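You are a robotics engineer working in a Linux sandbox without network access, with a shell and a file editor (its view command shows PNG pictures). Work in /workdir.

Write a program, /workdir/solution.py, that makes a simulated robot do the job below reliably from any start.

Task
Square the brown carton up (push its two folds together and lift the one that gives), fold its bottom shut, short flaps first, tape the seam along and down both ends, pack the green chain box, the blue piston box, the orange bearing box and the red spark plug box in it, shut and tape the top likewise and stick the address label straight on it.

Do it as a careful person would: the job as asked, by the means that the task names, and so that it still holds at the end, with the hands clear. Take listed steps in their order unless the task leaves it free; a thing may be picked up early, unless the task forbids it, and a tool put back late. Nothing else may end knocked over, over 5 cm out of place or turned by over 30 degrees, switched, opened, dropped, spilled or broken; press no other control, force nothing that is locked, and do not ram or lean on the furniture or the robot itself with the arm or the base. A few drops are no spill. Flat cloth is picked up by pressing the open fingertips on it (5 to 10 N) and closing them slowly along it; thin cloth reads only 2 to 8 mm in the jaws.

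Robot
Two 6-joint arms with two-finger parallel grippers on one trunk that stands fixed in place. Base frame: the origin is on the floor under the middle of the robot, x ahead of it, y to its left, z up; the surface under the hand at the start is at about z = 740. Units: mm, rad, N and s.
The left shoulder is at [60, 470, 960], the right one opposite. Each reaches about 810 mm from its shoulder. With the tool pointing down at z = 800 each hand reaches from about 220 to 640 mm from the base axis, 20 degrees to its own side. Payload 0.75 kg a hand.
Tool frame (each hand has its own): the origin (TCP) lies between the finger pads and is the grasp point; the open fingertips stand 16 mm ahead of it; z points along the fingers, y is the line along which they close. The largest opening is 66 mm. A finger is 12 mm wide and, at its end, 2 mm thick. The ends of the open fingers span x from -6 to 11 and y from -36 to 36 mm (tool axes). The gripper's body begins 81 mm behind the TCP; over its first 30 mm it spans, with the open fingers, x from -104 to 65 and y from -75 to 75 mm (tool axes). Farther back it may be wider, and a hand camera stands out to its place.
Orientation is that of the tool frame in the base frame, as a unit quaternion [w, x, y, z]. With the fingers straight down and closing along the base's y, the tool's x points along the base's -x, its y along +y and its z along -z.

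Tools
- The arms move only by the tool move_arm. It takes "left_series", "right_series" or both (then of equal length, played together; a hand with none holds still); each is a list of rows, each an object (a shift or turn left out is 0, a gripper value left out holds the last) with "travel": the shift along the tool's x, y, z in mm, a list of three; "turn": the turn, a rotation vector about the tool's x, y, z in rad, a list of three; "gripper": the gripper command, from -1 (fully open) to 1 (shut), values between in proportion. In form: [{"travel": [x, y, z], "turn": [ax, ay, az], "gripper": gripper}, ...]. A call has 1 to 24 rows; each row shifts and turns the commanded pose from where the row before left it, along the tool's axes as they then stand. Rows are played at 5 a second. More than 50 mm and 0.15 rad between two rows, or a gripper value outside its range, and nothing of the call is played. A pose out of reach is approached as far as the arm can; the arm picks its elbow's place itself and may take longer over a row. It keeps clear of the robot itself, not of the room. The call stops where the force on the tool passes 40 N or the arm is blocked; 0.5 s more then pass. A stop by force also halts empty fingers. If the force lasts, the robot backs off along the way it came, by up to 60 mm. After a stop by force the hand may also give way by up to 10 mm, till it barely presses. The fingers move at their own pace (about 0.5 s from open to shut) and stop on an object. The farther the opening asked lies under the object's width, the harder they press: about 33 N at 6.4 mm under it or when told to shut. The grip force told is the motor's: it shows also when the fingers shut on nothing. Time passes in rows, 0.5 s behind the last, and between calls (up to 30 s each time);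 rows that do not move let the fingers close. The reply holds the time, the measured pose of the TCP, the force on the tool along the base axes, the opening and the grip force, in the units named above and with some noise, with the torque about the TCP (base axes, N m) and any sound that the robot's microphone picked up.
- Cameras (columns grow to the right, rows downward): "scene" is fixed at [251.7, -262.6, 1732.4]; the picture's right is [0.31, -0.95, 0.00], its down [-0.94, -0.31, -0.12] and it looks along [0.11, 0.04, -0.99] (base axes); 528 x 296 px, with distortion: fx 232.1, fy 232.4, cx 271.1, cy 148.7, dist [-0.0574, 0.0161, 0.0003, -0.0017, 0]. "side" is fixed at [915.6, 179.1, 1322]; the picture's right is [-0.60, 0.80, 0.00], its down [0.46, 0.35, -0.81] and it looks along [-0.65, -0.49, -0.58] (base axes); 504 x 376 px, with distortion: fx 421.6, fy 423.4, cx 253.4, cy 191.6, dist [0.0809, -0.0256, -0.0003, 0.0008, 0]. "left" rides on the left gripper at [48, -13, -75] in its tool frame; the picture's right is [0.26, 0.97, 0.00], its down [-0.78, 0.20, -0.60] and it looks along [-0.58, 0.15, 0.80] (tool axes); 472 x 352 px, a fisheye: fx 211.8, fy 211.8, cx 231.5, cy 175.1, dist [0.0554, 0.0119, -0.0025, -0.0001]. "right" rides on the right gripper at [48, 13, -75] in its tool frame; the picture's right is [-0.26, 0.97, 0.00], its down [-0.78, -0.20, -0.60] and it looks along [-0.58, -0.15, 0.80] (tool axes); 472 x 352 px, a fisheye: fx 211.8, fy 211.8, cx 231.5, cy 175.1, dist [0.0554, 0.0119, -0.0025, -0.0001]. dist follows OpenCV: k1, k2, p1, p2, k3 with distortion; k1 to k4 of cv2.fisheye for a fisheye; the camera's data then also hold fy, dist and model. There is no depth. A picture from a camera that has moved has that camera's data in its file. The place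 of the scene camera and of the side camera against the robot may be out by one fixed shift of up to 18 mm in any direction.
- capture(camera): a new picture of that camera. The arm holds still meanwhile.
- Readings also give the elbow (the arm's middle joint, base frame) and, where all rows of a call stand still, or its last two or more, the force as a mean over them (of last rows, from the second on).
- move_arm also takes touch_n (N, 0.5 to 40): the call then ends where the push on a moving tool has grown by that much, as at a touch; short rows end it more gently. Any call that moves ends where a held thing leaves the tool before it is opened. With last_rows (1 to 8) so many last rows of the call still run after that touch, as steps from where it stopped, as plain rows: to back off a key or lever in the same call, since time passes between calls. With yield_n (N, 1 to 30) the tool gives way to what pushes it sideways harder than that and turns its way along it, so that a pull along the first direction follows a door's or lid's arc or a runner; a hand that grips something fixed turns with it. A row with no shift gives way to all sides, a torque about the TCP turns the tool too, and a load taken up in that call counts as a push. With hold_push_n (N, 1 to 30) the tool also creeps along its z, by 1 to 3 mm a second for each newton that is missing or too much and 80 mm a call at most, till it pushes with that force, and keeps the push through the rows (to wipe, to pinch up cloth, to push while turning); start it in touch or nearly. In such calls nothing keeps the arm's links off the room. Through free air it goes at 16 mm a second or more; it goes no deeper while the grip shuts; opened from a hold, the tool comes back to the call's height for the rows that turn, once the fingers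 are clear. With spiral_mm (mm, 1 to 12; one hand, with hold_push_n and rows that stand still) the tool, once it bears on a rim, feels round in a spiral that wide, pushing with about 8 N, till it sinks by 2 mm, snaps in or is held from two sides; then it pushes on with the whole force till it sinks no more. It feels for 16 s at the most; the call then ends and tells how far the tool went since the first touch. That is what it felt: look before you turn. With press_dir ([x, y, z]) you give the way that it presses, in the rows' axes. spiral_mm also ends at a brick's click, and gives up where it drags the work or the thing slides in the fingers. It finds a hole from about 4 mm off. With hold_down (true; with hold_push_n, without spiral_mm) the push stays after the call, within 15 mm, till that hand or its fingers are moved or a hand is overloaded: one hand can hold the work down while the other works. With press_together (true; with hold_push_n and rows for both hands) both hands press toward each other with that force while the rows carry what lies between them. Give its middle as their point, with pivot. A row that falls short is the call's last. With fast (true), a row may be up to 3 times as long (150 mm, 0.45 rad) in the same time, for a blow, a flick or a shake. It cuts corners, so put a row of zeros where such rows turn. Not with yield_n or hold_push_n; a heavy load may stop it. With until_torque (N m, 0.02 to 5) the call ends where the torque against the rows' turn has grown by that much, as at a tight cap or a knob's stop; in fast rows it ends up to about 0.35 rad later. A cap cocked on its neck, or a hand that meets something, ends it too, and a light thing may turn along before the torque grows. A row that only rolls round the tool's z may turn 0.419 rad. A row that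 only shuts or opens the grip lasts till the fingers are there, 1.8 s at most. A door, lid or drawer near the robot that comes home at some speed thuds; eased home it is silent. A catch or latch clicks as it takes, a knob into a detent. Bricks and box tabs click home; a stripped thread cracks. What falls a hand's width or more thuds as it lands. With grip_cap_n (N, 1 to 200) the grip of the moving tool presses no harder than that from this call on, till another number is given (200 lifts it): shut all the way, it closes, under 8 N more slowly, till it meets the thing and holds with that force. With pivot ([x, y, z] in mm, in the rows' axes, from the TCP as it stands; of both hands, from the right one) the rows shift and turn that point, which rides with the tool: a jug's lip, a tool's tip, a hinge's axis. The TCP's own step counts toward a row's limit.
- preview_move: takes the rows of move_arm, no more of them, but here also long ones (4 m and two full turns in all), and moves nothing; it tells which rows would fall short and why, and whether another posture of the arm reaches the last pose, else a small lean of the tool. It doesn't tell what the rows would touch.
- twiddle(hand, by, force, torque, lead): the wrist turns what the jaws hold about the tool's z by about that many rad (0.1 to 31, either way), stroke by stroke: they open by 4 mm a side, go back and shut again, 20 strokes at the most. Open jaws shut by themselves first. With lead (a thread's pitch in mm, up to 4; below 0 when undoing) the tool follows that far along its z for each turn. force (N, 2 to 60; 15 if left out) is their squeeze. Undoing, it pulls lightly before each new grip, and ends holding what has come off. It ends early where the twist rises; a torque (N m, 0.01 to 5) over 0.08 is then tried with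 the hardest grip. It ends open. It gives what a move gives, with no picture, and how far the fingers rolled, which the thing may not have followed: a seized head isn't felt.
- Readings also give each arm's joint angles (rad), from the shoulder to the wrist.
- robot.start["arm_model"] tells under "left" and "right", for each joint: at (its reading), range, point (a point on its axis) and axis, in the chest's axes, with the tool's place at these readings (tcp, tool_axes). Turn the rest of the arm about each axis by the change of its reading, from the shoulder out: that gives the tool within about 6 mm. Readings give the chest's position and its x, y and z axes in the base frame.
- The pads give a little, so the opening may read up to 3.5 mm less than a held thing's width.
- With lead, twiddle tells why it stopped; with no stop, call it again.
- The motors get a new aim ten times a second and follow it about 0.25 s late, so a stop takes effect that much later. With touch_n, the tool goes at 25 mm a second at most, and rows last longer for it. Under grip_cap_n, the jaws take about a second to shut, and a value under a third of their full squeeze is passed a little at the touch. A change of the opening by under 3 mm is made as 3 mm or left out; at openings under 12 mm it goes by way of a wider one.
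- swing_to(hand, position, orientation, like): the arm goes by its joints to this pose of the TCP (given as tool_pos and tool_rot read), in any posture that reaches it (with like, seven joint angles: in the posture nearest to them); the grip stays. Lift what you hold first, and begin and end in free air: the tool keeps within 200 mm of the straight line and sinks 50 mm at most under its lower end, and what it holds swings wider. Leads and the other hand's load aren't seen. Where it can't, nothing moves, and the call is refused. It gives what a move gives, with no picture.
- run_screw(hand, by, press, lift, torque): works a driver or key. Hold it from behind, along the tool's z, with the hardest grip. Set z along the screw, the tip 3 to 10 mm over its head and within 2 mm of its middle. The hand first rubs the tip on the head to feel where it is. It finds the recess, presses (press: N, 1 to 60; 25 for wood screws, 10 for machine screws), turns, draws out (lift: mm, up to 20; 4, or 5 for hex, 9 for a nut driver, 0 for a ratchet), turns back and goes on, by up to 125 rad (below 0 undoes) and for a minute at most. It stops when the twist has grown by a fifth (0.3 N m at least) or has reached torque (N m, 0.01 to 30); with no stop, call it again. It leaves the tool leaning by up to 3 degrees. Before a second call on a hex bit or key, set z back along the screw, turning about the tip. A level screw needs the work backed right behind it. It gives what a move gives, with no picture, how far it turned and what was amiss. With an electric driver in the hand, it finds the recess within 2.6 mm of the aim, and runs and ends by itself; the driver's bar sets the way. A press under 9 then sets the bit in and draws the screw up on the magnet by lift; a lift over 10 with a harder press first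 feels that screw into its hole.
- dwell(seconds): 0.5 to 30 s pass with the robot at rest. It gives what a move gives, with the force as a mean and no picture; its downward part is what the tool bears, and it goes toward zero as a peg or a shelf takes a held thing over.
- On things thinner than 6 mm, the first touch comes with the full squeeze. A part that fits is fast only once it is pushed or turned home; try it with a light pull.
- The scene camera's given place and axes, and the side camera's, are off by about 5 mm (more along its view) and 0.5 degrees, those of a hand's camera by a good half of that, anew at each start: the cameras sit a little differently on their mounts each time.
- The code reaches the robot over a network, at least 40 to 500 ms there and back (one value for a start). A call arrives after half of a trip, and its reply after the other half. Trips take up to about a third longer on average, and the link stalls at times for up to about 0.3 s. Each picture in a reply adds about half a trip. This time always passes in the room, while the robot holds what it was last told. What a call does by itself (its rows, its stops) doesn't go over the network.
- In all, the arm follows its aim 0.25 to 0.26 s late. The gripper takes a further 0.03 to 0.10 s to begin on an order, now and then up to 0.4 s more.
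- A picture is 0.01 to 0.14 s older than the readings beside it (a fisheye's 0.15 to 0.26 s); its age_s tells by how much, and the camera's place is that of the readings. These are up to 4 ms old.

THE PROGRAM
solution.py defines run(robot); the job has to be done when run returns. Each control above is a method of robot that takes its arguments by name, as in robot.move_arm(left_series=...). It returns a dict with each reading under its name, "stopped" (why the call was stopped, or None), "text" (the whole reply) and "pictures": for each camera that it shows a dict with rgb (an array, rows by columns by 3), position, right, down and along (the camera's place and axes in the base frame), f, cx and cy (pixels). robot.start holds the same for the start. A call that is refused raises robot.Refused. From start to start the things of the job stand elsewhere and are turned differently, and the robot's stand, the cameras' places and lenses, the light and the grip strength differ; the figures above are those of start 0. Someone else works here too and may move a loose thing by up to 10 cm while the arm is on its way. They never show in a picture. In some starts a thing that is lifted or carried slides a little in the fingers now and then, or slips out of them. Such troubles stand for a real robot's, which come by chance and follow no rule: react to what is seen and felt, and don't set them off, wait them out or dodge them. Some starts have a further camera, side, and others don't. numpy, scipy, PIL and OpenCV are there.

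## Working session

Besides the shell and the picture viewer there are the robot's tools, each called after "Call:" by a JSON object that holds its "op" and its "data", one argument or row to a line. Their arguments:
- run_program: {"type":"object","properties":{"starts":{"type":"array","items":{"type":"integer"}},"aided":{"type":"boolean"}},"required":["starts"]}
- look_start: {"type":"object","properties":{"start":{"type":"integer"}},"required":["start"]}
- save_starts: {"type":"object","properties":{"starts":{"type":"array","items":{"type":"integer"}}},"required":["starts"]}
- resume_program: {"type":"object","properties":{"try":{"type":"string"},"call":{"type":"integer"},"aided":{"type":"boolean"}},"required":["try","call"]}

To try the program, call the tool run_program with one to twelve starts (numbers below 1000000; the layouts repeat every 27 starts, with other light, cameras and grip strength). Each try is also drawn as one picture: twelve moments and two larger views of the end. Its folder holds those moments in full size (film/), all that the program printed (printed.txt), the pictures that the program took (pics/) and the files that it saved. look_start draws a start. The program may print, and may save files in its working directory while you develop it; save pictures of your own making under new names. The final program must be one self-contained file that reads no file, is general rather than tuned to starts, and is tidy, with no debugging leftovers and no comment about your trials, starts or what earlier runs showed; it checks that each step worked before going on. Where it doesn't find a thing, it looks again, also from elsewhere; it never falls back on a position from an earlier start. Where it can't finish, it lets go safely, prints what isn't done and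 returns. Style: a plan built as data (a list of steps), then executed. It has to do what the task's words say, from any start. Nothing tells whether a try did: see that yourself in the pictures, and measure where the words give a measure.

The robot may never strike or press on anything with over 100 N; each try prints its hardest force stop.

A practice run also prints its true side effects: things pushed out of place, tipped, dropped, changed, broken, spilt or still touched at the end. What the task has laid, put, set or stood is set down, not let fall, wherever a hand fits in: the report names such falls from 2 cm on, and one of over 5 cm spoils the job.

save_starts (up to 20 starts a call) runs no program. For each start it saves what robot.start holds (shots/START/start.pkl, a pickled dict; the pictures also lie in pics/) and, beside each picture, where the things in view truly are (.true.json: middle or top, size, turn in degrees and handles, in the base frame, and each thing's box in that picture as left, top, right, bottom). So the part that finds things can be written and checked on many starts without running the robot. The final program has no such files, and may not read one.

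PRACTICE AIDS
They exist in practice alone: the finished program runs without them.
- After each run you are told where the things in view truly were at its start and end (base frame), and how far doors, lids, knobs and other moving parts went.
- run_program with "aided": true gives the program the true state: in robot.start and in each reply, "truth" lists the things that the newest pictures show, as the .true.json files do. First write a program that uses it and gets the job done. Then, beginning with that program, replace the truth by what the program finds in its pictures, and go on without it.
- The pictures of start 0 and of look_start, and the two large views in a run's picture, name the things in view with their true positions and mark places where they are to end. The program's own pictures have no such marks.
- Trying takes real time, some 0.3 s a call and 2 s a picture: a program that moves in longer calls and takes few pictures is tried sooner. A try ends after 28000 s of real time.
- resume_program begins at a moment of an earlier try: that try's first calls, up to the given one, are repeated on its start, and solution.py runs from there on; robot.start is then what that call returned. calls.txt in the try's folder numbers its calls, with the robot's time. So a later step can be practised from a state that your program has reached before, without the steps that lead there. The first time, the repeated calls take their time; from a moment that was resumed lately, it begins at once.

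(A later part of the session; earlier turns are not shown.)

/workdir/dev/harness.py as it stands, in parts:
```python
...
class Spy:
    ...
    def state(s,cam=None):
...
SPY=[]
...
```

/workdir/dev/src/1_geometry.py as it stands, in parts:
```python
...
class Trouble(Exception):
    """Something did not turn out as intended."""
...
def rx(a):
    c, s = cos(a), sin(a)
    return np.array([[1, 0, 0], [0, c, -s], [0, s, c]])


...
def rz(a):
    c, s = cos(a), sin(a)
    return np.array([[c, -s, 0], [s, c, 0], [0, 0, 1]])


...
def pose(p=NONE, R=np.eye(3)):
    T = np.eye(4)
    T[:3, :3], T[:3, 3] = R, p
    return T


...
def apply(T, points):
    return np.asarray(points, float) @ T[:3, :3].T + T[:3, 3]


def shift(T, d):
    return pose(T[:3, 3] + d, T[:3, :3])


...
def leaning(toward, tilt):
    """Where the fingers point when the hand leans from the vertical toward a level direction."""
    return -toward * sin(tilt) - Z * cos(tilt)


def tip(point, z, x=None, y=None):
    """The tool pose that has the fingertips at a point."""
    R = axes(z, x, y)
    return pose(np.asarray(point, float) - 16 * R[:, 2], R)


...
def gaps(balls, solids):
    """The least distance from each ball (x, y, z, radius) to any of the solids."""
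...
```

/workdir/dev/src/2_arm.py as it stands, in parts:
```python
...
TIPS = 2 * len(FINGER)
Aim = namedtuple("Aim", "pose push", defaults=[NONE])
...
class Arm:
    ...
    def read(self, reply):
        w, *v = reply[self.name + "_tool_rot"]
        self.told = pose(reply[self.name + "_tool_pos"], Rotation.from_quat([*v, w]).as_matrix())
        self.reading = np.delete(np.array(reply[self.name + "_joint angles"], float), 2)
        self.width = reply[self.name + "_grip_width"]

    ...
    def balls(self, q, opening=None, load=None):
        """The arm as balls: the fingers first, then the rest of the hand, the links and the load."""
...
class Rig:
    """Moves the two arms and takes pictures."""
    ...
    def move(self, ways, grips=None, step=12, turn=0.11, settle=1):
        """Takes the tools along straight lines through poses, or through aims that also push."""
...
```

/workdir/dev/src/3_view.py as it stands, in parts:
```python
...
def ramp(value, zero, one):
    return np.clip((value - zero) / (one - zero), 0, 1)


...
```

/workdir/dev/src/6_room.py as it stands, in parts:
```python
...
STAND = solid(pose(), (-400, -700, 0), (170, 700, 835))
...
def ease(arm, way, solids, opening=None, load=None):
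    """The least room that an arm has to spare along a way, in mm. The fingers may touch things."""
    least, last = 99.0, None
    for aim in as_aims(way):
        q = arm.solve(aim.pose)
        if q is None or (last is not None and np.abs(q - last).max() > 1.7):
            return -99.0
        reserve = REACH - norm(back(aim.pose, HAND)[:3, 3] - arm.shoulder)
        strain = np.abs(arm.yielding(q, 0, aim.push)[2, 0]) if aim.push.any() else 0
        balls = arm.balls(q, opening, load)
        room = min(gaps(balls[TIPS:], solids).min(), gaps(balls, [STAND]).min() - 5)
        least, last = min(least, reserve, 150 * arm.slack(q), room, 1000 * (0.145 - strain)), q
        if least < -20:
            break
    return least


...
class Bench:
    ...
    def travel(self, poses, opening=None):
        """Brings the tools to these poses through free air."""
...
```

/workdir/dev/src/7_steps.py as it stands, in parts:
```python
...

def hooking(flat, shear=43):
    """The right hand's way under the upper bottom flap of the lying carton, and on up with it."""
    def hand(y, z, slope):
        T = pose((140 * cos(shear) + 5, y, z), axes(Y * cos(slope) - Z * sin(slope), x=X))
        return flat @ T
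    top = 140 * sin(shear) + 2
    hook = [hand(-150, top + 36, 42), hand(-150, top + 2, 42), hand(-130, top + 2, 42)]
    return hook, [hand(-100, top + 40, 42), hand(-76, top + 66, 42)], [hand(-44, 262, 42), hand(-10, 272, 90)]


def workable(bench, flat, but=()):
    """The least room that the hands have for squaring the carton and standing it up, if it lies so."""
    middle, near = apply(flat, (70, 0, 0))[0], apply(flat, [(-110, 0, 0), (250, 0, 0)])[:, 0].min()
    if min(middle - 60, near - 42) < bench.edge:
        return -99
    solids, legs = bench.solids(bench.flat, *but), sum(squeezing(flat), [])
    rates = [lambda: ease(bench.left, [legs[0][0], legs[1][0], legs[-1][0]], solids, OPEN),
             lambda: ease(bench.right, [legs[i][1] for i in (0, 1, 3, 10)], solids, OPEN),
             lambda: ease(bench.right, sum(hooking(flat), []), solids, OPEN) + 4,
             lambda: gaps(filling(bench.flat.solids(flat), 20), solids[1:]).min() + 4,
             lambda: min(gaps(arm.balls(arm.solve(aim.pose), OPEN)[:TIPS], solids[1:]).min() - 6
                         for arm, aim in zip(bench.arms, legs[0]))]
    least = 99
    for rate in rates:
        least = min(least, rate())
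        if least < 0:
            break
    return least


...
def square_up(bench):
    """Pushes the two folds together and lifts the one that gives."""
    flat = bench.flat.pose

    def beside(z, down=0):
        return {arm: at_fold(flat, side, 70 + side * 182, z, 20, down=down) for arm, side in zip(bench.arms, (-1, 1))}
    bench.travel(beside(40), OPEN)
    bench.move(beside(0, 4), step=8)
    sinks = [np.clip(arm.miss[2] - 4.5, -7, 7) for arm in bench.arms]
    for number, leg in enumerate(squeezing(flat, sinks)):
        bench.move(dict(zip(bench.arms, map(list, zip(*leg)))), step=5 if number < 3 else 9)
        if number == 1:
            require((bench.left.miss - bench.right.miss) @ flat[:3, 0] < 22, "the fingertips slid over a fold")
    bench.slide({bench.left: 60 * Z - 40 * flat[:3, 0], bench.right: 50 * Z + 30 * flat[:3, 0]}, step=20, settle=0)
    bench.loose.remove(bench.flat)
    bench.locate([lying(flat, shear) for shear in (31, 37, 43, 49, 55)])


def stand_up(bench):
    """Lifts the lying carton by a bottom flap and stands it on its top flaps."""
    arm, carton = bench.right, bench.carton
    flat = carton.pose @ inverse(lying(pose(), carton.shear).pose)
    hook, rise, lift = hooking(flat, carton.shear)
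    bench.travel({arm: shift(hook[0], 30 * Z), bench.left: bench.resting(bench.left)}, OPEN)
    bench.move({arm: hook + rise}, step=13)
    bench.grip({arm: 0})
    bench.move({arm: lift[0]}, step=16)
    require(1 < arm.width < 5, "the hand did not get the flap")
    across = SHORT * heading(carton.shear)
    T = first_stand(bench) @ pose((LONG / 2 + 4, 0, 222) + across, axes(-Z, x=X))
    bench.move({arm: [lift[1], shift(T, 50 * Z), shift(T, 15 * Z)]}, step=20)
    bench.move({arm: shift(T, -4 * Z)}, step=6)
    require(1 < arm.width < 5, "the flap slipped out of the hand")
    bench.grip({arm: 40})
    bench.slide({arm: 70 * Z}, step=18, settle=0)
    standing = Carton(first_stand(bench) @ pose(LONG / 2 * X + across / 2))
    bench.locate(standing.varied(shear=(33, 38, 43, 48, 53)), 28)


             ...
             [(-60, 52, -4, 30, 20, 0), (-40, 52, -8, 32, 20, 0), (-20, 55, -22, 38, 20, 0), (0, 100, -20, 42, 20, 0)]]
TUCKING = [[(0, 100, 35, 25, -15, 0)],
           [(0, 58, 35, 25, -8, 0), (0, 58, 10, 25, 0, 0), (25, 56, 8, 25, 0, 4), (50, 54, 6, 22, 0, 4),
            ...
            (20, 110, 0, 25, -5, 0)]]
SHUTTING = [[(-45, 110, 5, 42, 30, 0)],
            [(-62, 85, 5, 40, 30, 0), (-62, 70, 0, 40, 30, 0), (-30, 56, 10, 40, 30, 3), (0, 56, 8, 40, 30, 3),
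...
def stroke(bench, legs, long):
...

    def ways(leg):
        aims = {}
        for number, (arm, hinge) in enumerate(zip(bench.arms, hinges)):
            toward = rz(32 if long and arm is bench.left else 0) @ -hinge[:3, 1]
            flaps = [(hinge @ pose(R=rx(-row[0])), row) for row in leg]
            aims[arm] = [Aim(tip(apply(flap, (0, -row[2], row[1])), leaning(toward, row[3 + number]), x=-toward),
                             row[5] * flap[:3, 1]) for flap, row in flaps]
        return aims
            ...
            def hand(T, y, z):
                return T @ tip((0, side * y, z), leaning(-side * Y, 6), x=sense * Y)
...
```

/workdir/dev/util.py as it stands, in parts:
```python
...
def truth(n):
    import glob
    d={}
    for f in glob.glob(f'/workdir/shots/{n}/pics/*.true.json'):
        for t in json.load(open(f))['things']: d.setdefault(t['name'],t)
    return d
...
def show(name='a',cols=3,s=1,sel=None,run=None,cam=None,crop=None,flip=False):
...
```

```bash
cd /workdir; dev/l 90
```

```text
/workdir/runs/051_start19
resumed /workdir/runs/050_start19/keys.pkl bring the flat carton within reach 0.0000
== square the carton up (0 min)
#28 62s L [406  32 782] e[ 2 -5  4] w66.0 R [ 404 -329  779] e[0 5 0] w66.0
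#29 65s L [405  36 744] e[ 1 -1  6] p[ 0  0 -4] w66.0 R [ 404 -330  745] e[1 4 6] p[ 0  0 -4] w66.0
#30 67s L [405  24 744] e[ 2 -1  2] w66.0 R [ 403 -320  747] e[ 0  2 -2] w66.0
#31 69s L [404  24 744] e[ 0 -1  2] p[  0 -20  -2] w66.0 R [ 405 -318  749] e[2 4 0] p[ 0 20  0] w66.0
#32 72s L [403  23 744] e[ 0 -1  1] p[  0 -20  -2] w66.0 R [ 405 -314  780] e[1 6 0] p[ 0 20  0] w66.0
#33 74s L [404  23 744] e[ 0 -2  1] p[  0 -12  -2] w66.0 R [ 406 -289  831] e[2 0 4] p[ 0 12  0] w66.0
#34 79s L [407  22 749] e[ 3 -2  4] p[ 0 -5 -1] w66.0 R [ 405 -177  886] e[1 5 9] p[0 5 0] w66.0
#35 82s L [407  22 749] e[ 3 -2  4] w66.0 R [ 403 -270  876] e[-1  2  1] w66.0
#36 84s L [404  61 802] e[ 0 -3 -2] w66.0 R [ 402 -301  924] e[-1  2 -1] w66.0
#37 88s L [338 -48 937] e[ 2  1 -7] w66.0 R [ 317 -207  948] e[ 1 -1  3] w66.0
   locate [ 524. -128.  785.] y-89 shear 37 short 0 long 0 k0.40 0.5s err [-4.  2.  0.] 0.9
   T#39 pic1 BB:0 BT:0 BW:141 FB:0 LB:0 LT:0 LW:39 RB:0 RW:39 | carton [405, -75, 742] y-90.0 t0 | inside [361, -76, 813] y-90.0 tNone
   T#40 pic2 BB:0 BT:0 BW:141 FB:0 LB:0 LT:0 LW:39 RB:0 RW:39 | carton [405, -75, 742] y-90.0 t0 | inside [361, -76, 813] y-90.0 tNone
   -> resume at 41
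== stand it on its top flaps (1 min)
#42 98s L [ 321  328 1025] e[ 1 -2  1] w66.0 R [ 268 -190  885] e[2 1 3] w66.0
#43 99s L [ 321  328 1025] e[ 1 -2  1] w66.0 R [ 268 -190  885] e[2 1 3] w66.0
#44 101s R [ 268 -189  835] e[0 0 0] w66.0 right hand out of reach, approached as far as the arm can: row 5 (row 5: the arm would meet the robot's body; short by 5.0 mm and 0.0 rad)
!! TROUBLE Trouble('a move ended early (out of reach)') ['stand_up:bench.move({arm: hook + rise}, step=13)', 'move:self.play(paths, grips, settle)', 'play:self.send({arm: track[first:first + 25] for arm, t', '_spied:try:
   T#45 pic3 BB:0 BT:0 BW:141 FB:0 LB:0 LW:39 RB:0 RT:0 RW:39 | carton [405, -75, 742] y-90.0 t0 | inside [361, -76, 813] y-90.0 tNone
03:45:46
```

```bash
cd /workdir/dev; python - <<'E'
p='src/7_steps.py'; s=open(p).read()
old=s[s.index("    hook = [hand(-150"):s.index("def workable")]
new='''    hook = [hand(-126, top + 50, 50), hand(-126, top + 13, 50), hand(-96, top + 14, 50)]
    return hook, [hand(-76, top + 42, 50), hand(-55, top + 72, 50)], [hand(-30, 262, 50), hand(-10, 272, 90)]


'''
s=s.replace(old,new).replace("def hooking(flat, shear=43)","def hooking(flat, shear=39)")
s=s.replace("shift(hook[0], 30 * Z)","shift(hook[0], 15 * Z)")
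s=s.replace("for shear in (31, 37, 43, 49, 55)","for shear in (30, 35, 39, 43, 48)")
open(p,'w').write(s)
p='src/6_room.py'; s=open(p).read()
s=s.replace("room = min(gaps(balls[TIPS:], solids).min(), gaps(balls, [STAND]).min() - 5)","room = min(gaps(balls[TIPS:], solids).min(), gaps(balls, [STAND]).min() - 10)")
open(p,'w').write(s)
E
./build
```

```text
1910 solution.py
```

Call:
{"op": "resume_program", "data": {
  "try": "051_start19",
  "call": 41,
  "aided": true
}}

```text
start 19: the program ran to its end; ended at 219 s after 51 calls; force stops 1, the hardest at 47 N; side effects: none; picture: runs/052_start19/film.png
truly, at the start (base frame, mm): brown carton middle [405.0, -80.0, 742.0], turned -90.0 degrees; green chain box middle [299.0, 87.0, 751.0], turned -84.0 degrees; brown carton inside top [360.0, -80.0, 813.0], turned -90.0 degrees; blue piston box middle [319.0, 219.0, 761.0], turned 156.0 degrees; orange bearing box middle [482.0, 279.0, 750.0], turned -90.0 degrees; red spark plug box middle [361.0, 304.0, 752.0], turned 171.0 degrees; address label middle [550.0, 220.0, 815.0], turned -90.0 degrees; brown carton left bottom flap middle [323.0, -50.0, 748.0], turned to 0.0 degrees (shut 90.0, open 0.0); brown carton front bottom flap middle [319.0, -80.0, 742.0], turned to 0.0 degrees (shut 90.0, open 0.0); brown carton left wall middle [405.0, -50.0, 748.0], turned to 2.0 degrees (shut 90.0, open 0.0); brown carton back bottom flap middle [319.0, -220.0, 751.0], turned to 0.0 degrees (shut 90.0, open 0.0); brown carton left top flap middle [487.0, -50.0, 748.0], turned to 0.0 degrees (shut 90.0, open 0.0); brown carton back wall middle [405.0, -220.0, 751.0], turned to 178.0 degrees (shut 90.0, open 0.0); brown carton front top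 flap middle [491.0, -80.0, 742.0], turned to 0.0 degrees (shut 90.0, open 0.0); brown carton back top flap middle [491.0, -220.0, 751.0], turned to 0.0 degrees (shut 90.0, open 0.0); label feeder middle [576.0, 220.0, 777.0], turned -90.0 degrees
truly, at the end (base frame, mm): brown carton middle [370.0, -204.0, 861.0], turned 34.0 degrees; green chain box middle [299.0, 87.0, 751.0], turned -84.0 degrees; brown carton inside top [330.0, -144.0, 906.0], turned 34.0 degrees; blue piston box middle [319.0, 219.0, 761.0], turned 156.0 degrees; orange bearing box middle [482.0, 279.0, 750.0], turned -90.0 degrees; red spark plug box middle [361.0, 304.0, 752.0], turned 171.0 degrees; address label middle [550.0, 220.0, 815.0], turned -90.0 degrees; brown carton back bottom flap middle [312.0, -48.0, 939.0], turned to -40.0 degrees (shut 90.0, open 0.0); brown carton right bottom flap middle [432.0, -79.0, 944.0], turned to 1.2 degrees (shut 90.0, open 0.0); brown carton back wall middle [325.0, -67.0, 861.0], turned to 106.2 degrees (shut 90.0, open 0.0); brown carton right wall middle [432.0, -79.0, 861.0], turned to 73.8 degrees (shut 90.0, open 0.0); brown carton front bottom flap middle [382.0, -222.0, 940.0], turned to -38.2 degrees (shut 90.0, open 0.0); brown carton left bottom flap middle [264.0, -192.0, 944.0], turned to 1.4 degrees (shut 90.0, open 0.0); brown carton back top flap middle [325.0, -67.0, 775.0], turned to -0.1 degrees (shut 90.0, open 0.0); brown carton left wall middle [263.0, -192.0, 861.0], turned to 73.8 degrees (shut 90.0, open 0.0); brown carton right top flap middle [433.0, -79.0, 779.0], turned to -1.0 degrees (shut 90.0, open 0.0)
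truly, parts that move: brown carton left bottom flap turns from 90 (shut) to 0 (open) degrees: 0 at the start, -2.3 to 3.4 on the way, 1.4 at the end; brown carton front bottom flap turns from 90 (shut) to 0 (open) degrees: 0 at the start, -77.1 to 1 on the way, -38.2 at the end; brown carton left wall turns from 90 (shut) to 0 (open) degrees: 2 at the start, 2 to 135 on the way, 73.8 at the end; brown carton back bottom flap turns from 90 (shut) to 0 (open) degrees: 0 at the start, -80.2 to 6.1 on the way, -40 at the end; brown carton left top flap turns from 90 (shut) to 0 (open) degrees: 0 at the start, -1.7 to 0 on the way, -1.3 at the end; brown carton back wall turns from 90 (shut) to 0 (open) degrees: 178 at the start, 45 to 178 on the way, 106.2 at the end; brown carton front top flap turns from 90 (shut) to 0 (open) degrees: 0 at the start, 0 to 3 on the way, 2 at the end; brown carton back top flap turns from 90 (shut) to 0 (open) degrees: 0 at the start, -1.2 to 3.2 on the way, -0.1 at the end
```

```bash
cd /workdir; dev/l 90
```

```text
/workdir/runs/052_start19
resumed /workdir/runs/051_start19/keys.pkl square the carton up 0.0000
== stand it on its top flaps (0 min)
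#42 98s L [ 321  328 1025] e[ 1 -2  1] w66.0 R [ 290 -191  882] e[1 0 3] w66.0
#43 99s L [ 321  328 1025] e[ 1 -2  1] w66.0 R [ 290 -191  882] e[1 0 3] w66.0
#44 103s R [ 359 -190  885] e[-1  1 -1] w66.0
#45 105s R [ 361 -190  888] e[2 0 2] w4.5
#46 107s R [ 382 -191  987] e[-2 -2 -3] w2.4
#47 111s R [ 412 -265  965] e[0 0 4] w2.4
#48 113s R [ 423 -264  964] e[10  1 22] w2.7
#49 114s R [ 415 -266  944] e[ 3 -1  2] w39.6
#50 116s R [ 413 -267 1009] e[ 1 -2 -3] w39.6
#51 120s L [ 302 -100 1037] e[-2  1  1] w66.0 R [ 308 -279 1059] e[ 0 -3  2] w65.7
   locate [ 366. -213.  740.] y-91 shear 43 short 0 long 0 k0.52 1.2s err [ 1. -2.  0.] -0.5
   T#53 pic1 BB:1 BW:137 FB:0 FT:1 LB:0 LT:-1 LW:42 RB:0 RW:42 | carton [317, -158, 861] y-90.0 t90 | inside [389, -158, 906] y-90.0 tNone
   T#54 pic2 BB:1 BW:137 FB:0 FT:1 LB:0 LT:-1 LW:42 RB:0 RW:42 | carton [317, -158, 861] y-90.0 t90 | inside [389, -158, 906] y-90.0 tNone
   -> resume at 55
== bend it past square (1 min)
#56 131s L [ 318 -112 1014] e[0 1 3] w44.1 R [ 410 -311 1013] e[ 0 -1  1] w43.5
#57 133s L [ 319 -112 1013] e[0 0 2] w44.1 R [ 413 -313 1011] e[-1  0  0] w43.5
#58 135s L [ 321 -116  970] e[ 2 -3 18] w43.5 R [ 421 -310  970] e[ 6  2 19] w43.2
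#59 136s L [ 322 -114  959] e[ 4 -1  8] w2.4 R [ 418 -311  962] e[ 3  2 11] w2.4
#60 142s L [ 316 -112  983] e[-2  0  0] w3.6 R [411 -99 982] e[ 22 -17  -1] w3.9
#61 146s L [ 322 -113  958] e[3 0 7] w2.4 R [ 466 -206  962] e[ 5  2 11] w2.7
#62 148s L [ 321 -112  957] e[3 1 6] w30.6 R [ 464 -208  953] e[3 0 2] w29.7
#63 150s L [ 322 -110 1001] e[ 3  2 -4] w30.6 R [ 462 -210 1002] e[ 1 -2 -4] w29.7
#64 153s L [ 331  -76 1048] e[ 3  0 -3] w65.4 R [ 317 -203 1065] e[ 1 -1  1] w65.7
   locate [ 395. -156.  740.] y-90 shear 90 short 0 long 0 k0.47 1.0s err [ 2. -1.  0.] -0.6
   T#66 pic4 BB:0 BW:91 FB:0 FT:0 LB:-1 LT:-1 LW:88 RB:0 RW:88 | carton [321, -155, 861] y-89.0 t90 | inside [393, -154, 906] y-89.0 tNone
   T#67 pic5 BB:0 BW:91 FB:0 FT:0 LB:-1 LT:-1 LW:88 RB:0 RW:88 | carton [321, -155, 861] y-89.0 t90 | inside [393, -154, 906] y-89.0 tNone
   -> resume at 68
== carry it to the work place (2 min)
#69 162s L [ 320  330 1025] e[0 1 1] w39.6 R [ 323 -156 1008] e[0 0 1] w39.6
#70 164s R [ 323 -155  949] e[0 2 2] w39.6
#71 166s R [ 323 -154  948] e[0 2 1] w2.4
#72 170s R [ 349 -171  950] e[0 1 3] w2.4
#73 172s R [ 350 -172  950] e[1 0 3] w30.6
#74 174s R [ 348 -173 1008] e[-1 -1 -4] w30.6
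#75 177s L [ 328  -35 1060] e[2 1 3] w65.4 R [ 316 -159 1064] e[ 1 -2  0] w65.4
   locate [ 396. -117.  740.] y149 shear 85 short 0 long 0 k0.50 0.6s err [ 2. -4.  0.] -1.2
   T#77 pic7 BB:0 BW:96 FB:0 FT:0 LB:-1 LT:-1 LW:83 RB:0 RW:83 | carton [352, -171, 861] y-30.0 t90 | inside [388, -109, 906] y-30.0 tNone
   T#78 pic8 BB:0 BW:96 FB:0 FT:0 LB:-1 LT:-1 LW:83 RB:0 RW:83 | carton [352, -171, 861] y-30.0 t90 | inside [388, -109, 906] y-30.0 tNone
   -> resume at 79
== spread the bottom long flaps (3 min)
#80 187s L [ 418  -95 1015] e[ 0 -1  3] w0.0 R [ 374 -141 1012] e[0 0 0] w0.0
#81 191s L [465 -19 925] e[ 0 -3  0] p[ 1  1 -7] w0.0 R [ 328 -217  926] e[0 1 1] p[-1 -1 -7] w0.0
#82 194s L [ 430  -77 1005] e[ 2 -1 -7] w0.0 R [ 364 -160 1011] e[ 0 -2 -1] w0.0
#83 197s L [ 350  -64 1066] e[ 2  0 -4] w65.7 R [ 338 -160 1068] e[ 1 -2 -2] w65.7
   locate [ 394. -117.  740.] y149 shear 85 short 0 long -40 k0.59 1.0s err [ 2. -3.  0.] -0.8
   T#85 pic10 BB:-40 BW:96 FB:-38 FT:2 LB:-1 LT:-1 LW:84 RB:0 RW:84 | carton [350, -173, 861] y-30.0 t90 | inside [387, -111, 906] y-30.0 tNone
   T#86 pic11 BB:-40 BW:96 FB:-38 FT:2 LB:-1 LT:-1 LW:84 RB:0 RW:84 | carton [350, -173, 861] y-30.0 t90 | inside [387, -111, 906] y-30.0 tNone
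   -> resume at 87
== fold the bottom short flaps (4 min)
#88 207s L [ 305  -55 1027] e[ 2  0 -2] w59.7 R [ 508 -188 1007] e[-2  1 -1] w59.7
#89 212s L [ 280  -45 1006] e[ 1  0 -2] w59.7 R [ 509 -189 1007] e[-1  0  0] w59.7
#90 217s L [346 -90 901] e[0 0 0] w59.7 R [ 447 -136  916] e[0 0 0] w60.0 stopped in row 24 (right hand): the force on the tool passed its limit at 47 N (the readings are from after the stop); the commanded pose is now t
!! TROUBLE Trouble('a move ended early (stopped in row 24 (right hand): the force on the tool passed its limit at 47 N (the readings are from after the stop); the commanded pose is now the measured one)') ['fold_short_fl
   T#91 pic12 BB:-40 BT:0 BW:106 FB:-38 LB:1 LW:73 RB:1 RT:-1 RW:73 | carton [369, -200, 865] y33.0 t89 | inside [332, -140, 911] y33.0 tNone
03:52:29
```

```bash
cd /workdir; ls runs/052_start19/film; cd dev; python -c "
import util
util.show('a',2,1.3,sel=[11,12,13],crop=None)"; cat ../runs/035_start19/solution.py | sed -n '3,30p' | cut -c1-230; grep -A14 "^def stroke" bot.py
```

```text
00_57s.png
01_69s.png
02_82s.png
03_98s.png
04_111s.png
05_123s.png
06_142s.png
07_156s.png
08_174s.png
09_191s.png
10_212s.png
11_219s.png
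g=lambda w:1-2*w/66
def stroke(b,K,axis,ks,force=0,swing=False,opening=60):
    W={};P={}
    for h,s in (('left',1),('right',-1)):
        o=K[:3,0]*s if axis=='t' else -K[:3,1]*s; hinge=K[:3,3]+(o*100 if axis=='t' else o*72+Z*4); W[h]=[]
        for phi,r,off,tl,tr in ks:
            a=D(phi); e=-o*np.sin(a)+Z*np.cos(a); m=o*np.cos(a)+Z*np.sin(a); tl=D(tl if s>0 else tr)
            az=rz(D(100))[:,0] if (h,axis)==('left','w') else o
            W[h].append(tip(hinge+e*r+m*off,-az*np.sin(tl)-Z*np.cos(tl),x=-az))
        P[h]=-m*force
    if swing:
        for h in ('right','left'): b.swing(h,W[h][0],W[h][1:],grip={h:g(opening if axis=='t' else 0)})
    else: b.move(**W,push=P,step=10,hold=1,ramp=5)
def go(b):
    b.state(); K=rim(b); b.log(K[:3,3])
    ks=[(0,100,-40,42,20),(0,50,-36,40,20),(-20,52,-18,38,20),(-40,52,-8,32,20),(-60,52,-4,30,20),(-78,52,-2,30,20)]
    stroke(b,K,'w',ks,swing=True); stroke(b,K,'w',ks[1:2]); b.state(); stroke(b,K,'w',ks[2:4],-5); b.state(); stroke(b,K,'w',ks[4:],-7); b.state(); b.state('side')
    stroke(b,K,'w',[ks[4],ks[3],(-20,55,-22,38,20),(0,100,-20,42,20)]); b.state(); K=rim(b)
    b.move(left=shift(b.goal('left'),Y*100+Z*20))
    ks=[(0,100,35,25,-15),(0,58,35,25,-8),(0,58,10,25,0),(25,56,8,25,0),(50,54,6,22,0),(75,52,4,20,0),(100,50,2,15,0),(120,48,2,15,0),(140,48,2,15,0)]
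    stroke(b,K,'t',ks,swing=True); stroke(b,K,'t',ks[1:3]); stroke(b,K,'t',ks[3:5],4); b.state(); stroke(b,K,'t',ks[5:7],6); b.state(); stroke(b,K,'t',ks[7:],6); b.state(); b.state('side')
    stroke(b,K,'t',[ks[7],ks[6],ks[5],(20,110,0,25,-5)]); b.state(); b.state('side')
run=runner(go,start=19,resume=('033_start19',74))
def stroke(b,K,axis,ks,force=0,swing=False,opening=60):
    W={};P={}
    for h,s in (('left',1),('right',-1)):
        o=K[:3,0]*s if axis=='t' else -K[:3,1]*s; hinge=K[:3,3]+(o*100 if axis=='t' else o*72+Z*4); W[h]=[]
        for phi,r,off,tl,tr in ks:
            a=D(phi); e=-o*np.sin(a)+Z*np.cos(a); m=o*np.cos(a)+Z*np.sin(a); tl=D(tl if s>0 else tr)
            az=rz(D(100))[:,0] if (h,axis)==('left','w') else o
            W[h].append(tip(hinge+e*r+m*off,-az*np.sin(tl)-Z*np.cos(tl),x=-az))
        P[h]=-m*force
    if swing:
        for h in ('right','left'): b.swing(h,W[h][0],W[h][1:],grip={h:g(opening if axis=='t' else 0)})
    else: b.move(**W,push=P,step=10,hold=1,ramp=5)
def roller(b,K):
    """true roller (t,w,z) and twist of the gun in the grip"""
    b.cap('scene'); G=b.at('right')@inv(b.mem['H']); c=(inv(G)@np.r_[b.truth['red tape gun']['centre'],1])[:3]; p=b.mem['H'][:3,3]*[1,1,0]
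```

View /workdir/v/a.png

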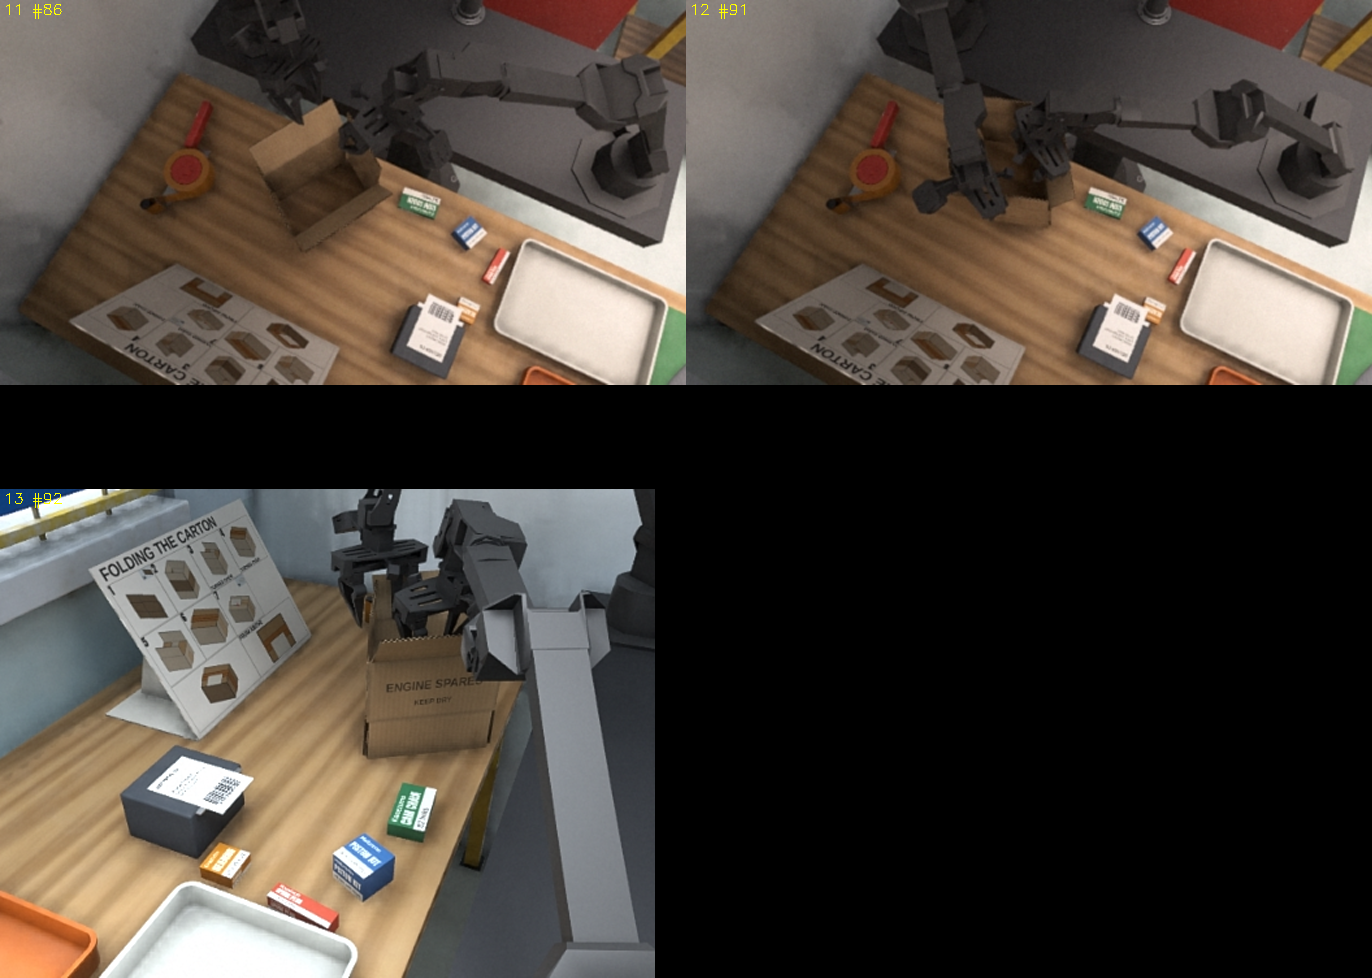

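```bash
cd /workdir; python -c "
import cv2
a=cv2.imread('runs/052_start19/film/10_212s.png'); print(a.shape); cv2.imwrite('v/a.png',a)"; grep -v "^#" runs/035_start19/log.txt | cut -c1-170 | sed -n '6,14p'; grep "^#" runs/035_start19/log.txt | cut -c1-170 | tail -9
```

```text
(400, 640, 3)
   pic4  BB:-84 BT:0 BW:93 FB:-81 FT:1 LB:-1 LW:86 RB:0 RW:86 | carton [347, -180, 861] y-31.0 t90 | inside [384, -119, 906] y-31.0 tNone
   pic5  BB:-44 BT:0 BW:93 FB:-43 FT:0 LB:-1 LW:86 RB:0 RW:86 | carton [348, -179, 861] y-31.0 t90 | inside [385, -118, 906] y-31.0 tNone
   pic6  BB:-44 BW:94 FB:-43 LB:47 LT:0 LW:85 RB:52 RT:-1 RW:85 | carton [346, -184, 861] y-28.0 t90 | inside [379, -121, 906] y-28.0 tNone
   pic7  BB:-44 BW:92 FB:-43 LB:105 LT:0 LW:87 RB:105 RT:-1 RW:87 | carton [347, -185, 861] y-28.0 t90 | inside [381, -122, 906] y-28.0 tNone
   pic8  BB:-44 BW:92 FB:-43 LB:145 LT:0 LW:87 RB:148 RT:-1 RW:87 | carton [346, -184, 861] y-29.0 t90 | inside [380, -121, 906] y-29.0 tNone
   pic9  BB:-44 BW:92 FB:-43 LB:145 LT:0 LW:87 RB:148 RT:-1 RW:87 | carton [346, -184, 861] y-29.0 t90 | inside [380, -121, 906] y-29.0 tNone
   pic10  BB:-44 BW:92 FB:-43 LB:81 LT:0 LW:87 RB:83 RT:-1 RW:87 | carton [348, -184, 861] y-28.0 t90 | inside [382, -121, 906] y-28.0 tNone
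   pic11  BB:-44 BW:92 FB:-43 LB:81 LT:0 LW:87 RB:83 RT:-1 RW:87 | carton [348, -184, 861] y-28.0 t90 | inside [382, -121, 906] y-28.0 tNone
#88 159s/109 swing R tip [ 504 -190 1009] e[0 0 1] F[-14  -8  -5] w59.7
#89 165s/117 swing L tip [ 349  -13 1008] e[ 0 -1  2] F[-1  2  1] w59.7
#90 171s/124 swing L tip [ 295  -39 1004] e[1 0 2] F[-4 12 -4] w59.7
#91 174s/128 swing L tip [ 274  -50 1010] e[2 0 2] F[-3 13 -3] w59.7
#92 176s/133 move L tip [292 -65 966] e[-2 -1  0] F[-6 16 -3] w59.7 R tip [ 485 -179  967] e[ 2 -3  1] F[-14 -10  -4] w59.7
#93 179s/138 move L tip [327 -92 946] e[-8 -4 -1] F[-10  18  -2] w59.7 R tip [ 444 -155  945] e[ 2 -3 -2] F[16  7  4] w60.0
#95 182s/145 move L tip [341 -97 897] e[-4 -3 -4] F[-4  8  3] w60.0 R tip [ 432 -150  898] e[ 0 -4 -3] F[1 2 7] w59.7
#97 185s/152 move L tip [328 -86 866] e[-2 -1 -7] F[ 3  0 -1] w59.7 R tip [ 447 -161  867] e[ 1 -6 -5] F[-5 -1  4] w59.7
#100 191s/165 move L tip [ 336  -89 1013] e[ 1 -1  2] F[ 0  2 -6] w59.7 R tip [ 442 -153 1012] e[ 0 -1  0] F[-8 -8 -6] w59.7
```

View /workdir/v/a.png

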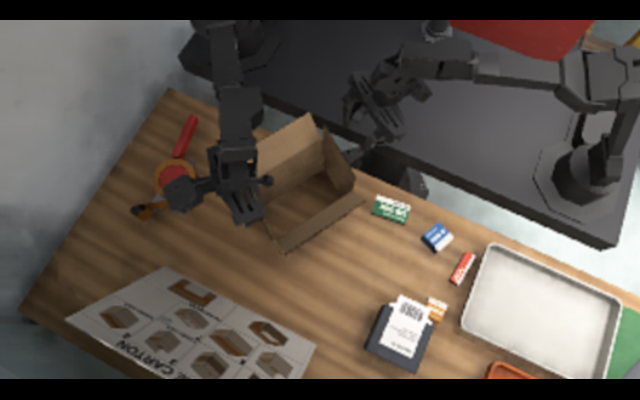

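```bash
cd /workdir/dev; cat > patch.py <<'E'
def _slow(self,ways,*a,**k):
    spy=SPY[0]
    if 'short flaps' in spy.step and len(next(iter(ways.values())))==9:
        for i in range(9):
            _move(self,{arm:w[i] for arm,w in ways.items()},*a,**k); spy.state('side')
            t=spy.truth['brown carton']['yaw']
            if abs(t+30)>15: raise Trouble('turned')
    else: _move(self,ways,*a,**k)
_move=Rig.move; Rig.move=_slow
E
./build
```

```text
1919 solution.py
```

Call:
{"op": "resume_program", "data": {
  "try": "052_start19",
  "call": 87,
  "aided": true
}}

```text
start 19: the program ran to its end; ended at 221 s after 10 calls; force stops 0; side effects: carton left bottom is still touched; carton right bottom is still touched; picture: runs/053_start19/film.png
truly, at the start (base frame, mm): brown carton middle [405.0, -80.0, 742.0], turned -90.0 degrees; green chain box middle [299.0, 87.0, 751.0], turned -84.0 degrees; brown carton inside top [360.0, -80.0, 813.0], turned -90.0 degrees; blue piston box middle [319.0, 219.0, 761.0], turned 156.0 degrees; orange bearing box middle [482.0, 279.0, 750.0], turned -90.0 degrees; red spark plug box middle [361.0, 304.0, 752.0], turned 171.0 degrees; address label middle [550.0, 220.0, 815.0], turned -90.0 degrees; brown carton left bottom flap middle [323.0, -50.0, 748.0], turned to 0.0 degrees (shut 90.0, open 0.0); brown carton front bottom flap middle [319.0, -80.0, 742.0], turned to 0.0 degrees (shut 90.0, open 0.0); brown carton left wall middle [405.0, -50.0, 748.0], turned to 2.0 degrees (shut 90.0, open 0.0); brown carton back bottom flap middle [319.0, -220.0, 751.0], turned to 0.0 degrees (shut 90.0, open 0.0); brown carton left top flap middle [487.0, -50.0, 748.0], turned to 0.0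 degrees (shut 90.0, open 0.0); brown carton back wall middle [405.0, -220.0, 751.0], turned to 178.0 degrees (shut 90.0, open 0.0); brown carton front top flap middle [491.0, -80.0, 742.0], turned to 0.0 degrees (shut 90.0, open 0.0); brown carton back top flap middle [491.0, -220.0, 751.0], turned to 0.0 degrees (shut 90.0, open 0.0); label feeder middle [576.0, 220.0, 777.0], turned -90.0 degrees
truly, at the end (base frame, mm): brown carton middle [358.0, -151.0, 861.0], turned -7.0 degrees; green chain box middle [299.0, 87.0, 751.0], turned -84.0 degrees; brown carton inside top [367.0, -79.0, 906.0], turned -7.0 degrees; blue piston box middle [319.0, 219.0, 761.0], turned 156.0 degrees; orange bearing box middle [482.0, 279.0, 750.0], turned -90.0 degrees; red spark plug box middle [361.0, 304.0, 752.0], turned 171.0 degrees; address label middle [550.0, 220.0, 815.0], turned -90.0 degrees; brown carton left bottom flap middle [309.0, -87.0, 942.0], turned to 21.0 degrees (shut 90.0, open 0.0); brown carton right bottom flap middle [496.0, -102.0, 943.0], turned to 9.6 degrees (shut 90.0, open 0.0); brown carton left wall middle [299.0, -79.0, 861.0], turned to 60.6 degrees (shut 90.0, open 0.0); brown carton front bottom flap middle [356.0, -173.0, 940.0], turned to -38.2 degrees (shut 90.0, open 0.0); brown carton right wall middle [501.0, -105.0, 861.0], turned to 60.6 degrees (shut 90.0, open 0.0); brown carton back bottom flap middle [444.0, -11.0, 939.0], turned to -39.9 degrees (shut 90.0, open 0.0); brown carton back wall middle [441.0, -34.0, 861.0], turned to 119.4 degrees (shut 90.0, open 0.0); brown carton left top flap middle [298.0, -79.0, 779.0], turned to -1.3 degrees (shut 90.0, open 0.0); brown carton right top flap middle [501.0, -106.0, 779.0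], turned to -1.0 degrees (shut 90.0, open 0.0)
truly, parts that move: brown carton left bottom flap turns from 90 (shut) to 0 (open) degrees: 0 at the start, -2.3 to 21 on the way, 21 at the end; brown carton front bottom flap turns from 90 (shut) to 0 (open) degrees: 0 at the start, -77.1 to 1 on the way, -38.2 at the end; brown carton left wall turns from 90 (shut) to 0 (open) degrees: 2 at the start, 2 to 135 on the way, 60.6 at the end; brown carton back bottom flap turns from 90 (shut) to 0 (open) degrees: 0 at the start, -80.2 to 6.1 on the way, -39.9 at the end; brown carton left top flap turns from 90 (shut) to 0 (open) degrees: 0 at the start, -1.4 to 0 on the way, -1.3 at the end; brown carton back wall turns from 90 (shut) to 0 (open) degrees: 178 at the start, 45 to 178 on the way, 119.4 at the end; brown carton front top flap turns from 90 (shut) to 0 (open) degrees: 0 at the start, 0 to 2.4 on the way, 2 at the end; brown carton back top flap turns from 90 (shut) to 0 (open) degrees: 0 at the start, -1.2 to 3.2 on the way, -0.3 at the end
```

```bash
cd /workdir; dev/l 90; cd dev; python -c "
import util
util.show('a',3,1.5,cam=['side'],crop=(230,0,504,260))"
```

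```text
/workdir/runs/053_start19
resumed /workdir/runs/052_start19/keys.pkl spread the bottom long flaps 0.0000
== fold the bottom short flaps (0 min)
#88 207s L [ 305  -56 1028] e[ 1 -1 -1] w59.7 R [ 508 -188 1006] e[-2  1 -2] w59.7
#89 212s L [ 280  -45 1005] e[ 1 -1 -3] w59.7 R [ 509 -189 1006] e[-1  1 -2] w59.7
#90 214s L [279 -45 970] e[ 0 -1  4] w59.7 R [ 512 -189  966] e[2 1 0] w59.7
   T#91 pic0 BB:-40 BW:96 FB:-38 LB:-1 LT:-1 LW:84 RB:0 RT:-1 RW:84 | carton [350, -173, 861] y-30.0 t90 | inside [387, -111, 906] y-30.0 tNone
#92 216s L [298 -60 967] e[-1  0  1] w59.7 R [ 492 -174  967] e[2 1 1] w59.7
   T#93 pic1 BB:-40 BW:96 FB:-38 LB:0 LT:-1 LW:84 RB:0 RT:-1 RW:84 | carton [351, -174, 861] y-30.0 t90 | inside [386, -112, 906] y-30.0 tNone
#94 219s L [315 -78 962] e[-5 -3  0] p[ 3 -2 -2] w59.7 R [ 469 -157  958] e[ 1  3 -5] p[-3  2 -2] w60.0
   T#95 pic2 BB:-39 BW:119 FB:-38 LB:20 LT:-1 LW:60 RB:9 RT:-1 RW:60 | carton [358, -151, 861] y-7.0 t90 | inside [367, -79, 906] y-7.0 tNone
!! TROUBLE Trouble('turned') ['fold_short_flaps:stroke(bench, TUCKING, long=False)', 'stroke:bench.move(ways(legs[1]), step=11)']
   T#96 pic3 BB:-39 BW:119 FB:-38 LB:20 LT:-1 LW:60 RB:9 RT:-1 RW:60 | carton [358, -151, 861] y-7.0 t90 | inside [367, -79, 906] y-7.0 tNone
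03:58:54
```

View /workdir/v/a.png

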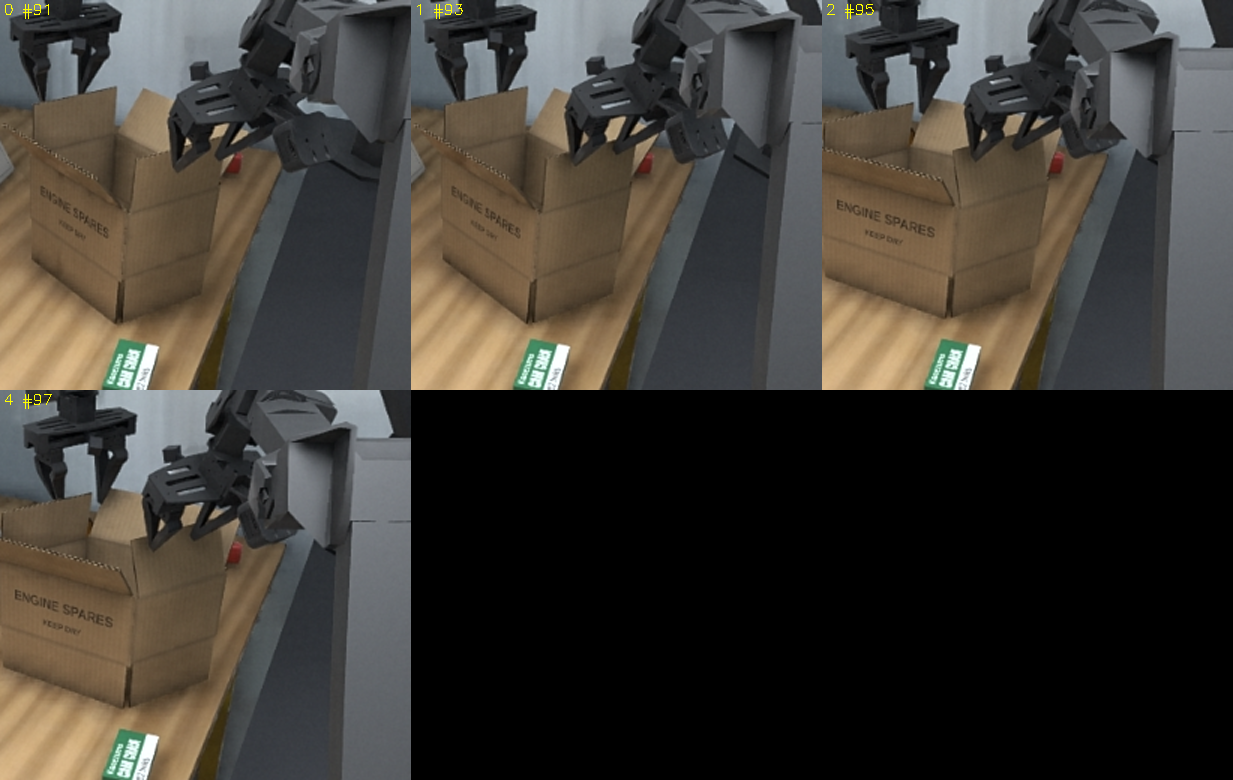

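```bash
cd /workdir/dev; python - <<'E'
p='src/7_steps.py'; s=open(p).read()
old=s[s.index("TUCKING = "):s.index("SHUTTING = ")]
new='''TUCKING = [[(0, 100, 30, 30, 5, 0)],
           [(0, 56, 30, 30, 20, 0), (0, 56, 10, 30, 28, 0), (25, 56, 8, 30, 28, 4), (50, 54, 6, 25, 22, 4),
            (75, 50, 4, 20, 12, 6), (100, 46, 2, 15, 4, 6), (120, 46, 2, 12, 0, 6), (140, 48, 2, 10, 0, 6),
            (158, 48, 2, 8, 0, 6)],
           [(140, 48, 6, 10, 0, 0), (120, 46, 6, 12, 0, 0), (100, 46, 6, 15, 0, 0), (75, 50, 8, 20, 0, 0),
            (20, 110, 0, 25, -5, 0)]]
'''
s=s.replace(old,new)
old=s[s.index("    def ways(leg):\n        aims = {}"):s.index("    bench.move(ways(legs[1]), step=11)")]
new='''    def aim(arm, hinge, angle, reach, gap, left_tilt, right_tilt, force):
        flap, tilt = hinge @ pose(R=rx(-angle)), left_tilt if arm is bench.left else right_tilt
        toward = rz(32 if long and arm is bench.left else 0) @ -hinge[:3, 1]
        z = leaning(toward, tilt)
        if arm is bench.right and not long:
            z = z - bench.carton.across * 0.55 * ramp(angle, 110, 40)
        return Aim(tip(apply(flap, (0, -gap, reach)), z, x=-toward), force * flap[:3, 1])

    def ways(leg):
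        return {arm: [aim(arm, hinge, *row) for row in leg] for arm, hinge in zip(bench.arms, hinges)}
    bench.travel(ways(legs[0]), 0)
'''
s=s.replace(old,new)
open(p,'w').write(s)
E
export OMP_NUM_THREADS=1; python dry2.py "[19,10]" | cut -c1-300
cat > patch.py <<'E'
def _slow(self,ways,*a,**k):
    spy=SPY[0]
    if 'bottom short flaps' in spy.step and len(next(iter(ways.values())))==9:
        for i,j in ((0,3),(3,5),(5,9)):
            _move(self,{arm:w[i:j] for arm,w in ways.items()},*a,**k); spy.state('side')
            t=spy.truth['brown carton']['yaw']
            if abs(t+30)>15: raise Trouble('turned')
    else: _move(self,ways,*a,**k)
_move=Rig.move; Rig.move=_slow
E
./build
```

```text
19 e225 829s/5s arms 5 bend it past square | room 2 square the carton up right | {} flat [405. -80.] -90>[405. -80.] -90 pack:o>[385 -60] pack:b>[385 -40] pack:g>[385 -40] pack:r>[385 -40]
10 e285 847s/8s arms 5 bend it past square | room 9 square the carton up left | {'pack the red spark plug boxr': 7} flat [ 476. -172.] -59>[ 384. -203.] -83 pack:o>[385 -60] pack:b>[405 -60] pack:g>[385 -40] pack:r>[405 -40]
1921 solution.py
```

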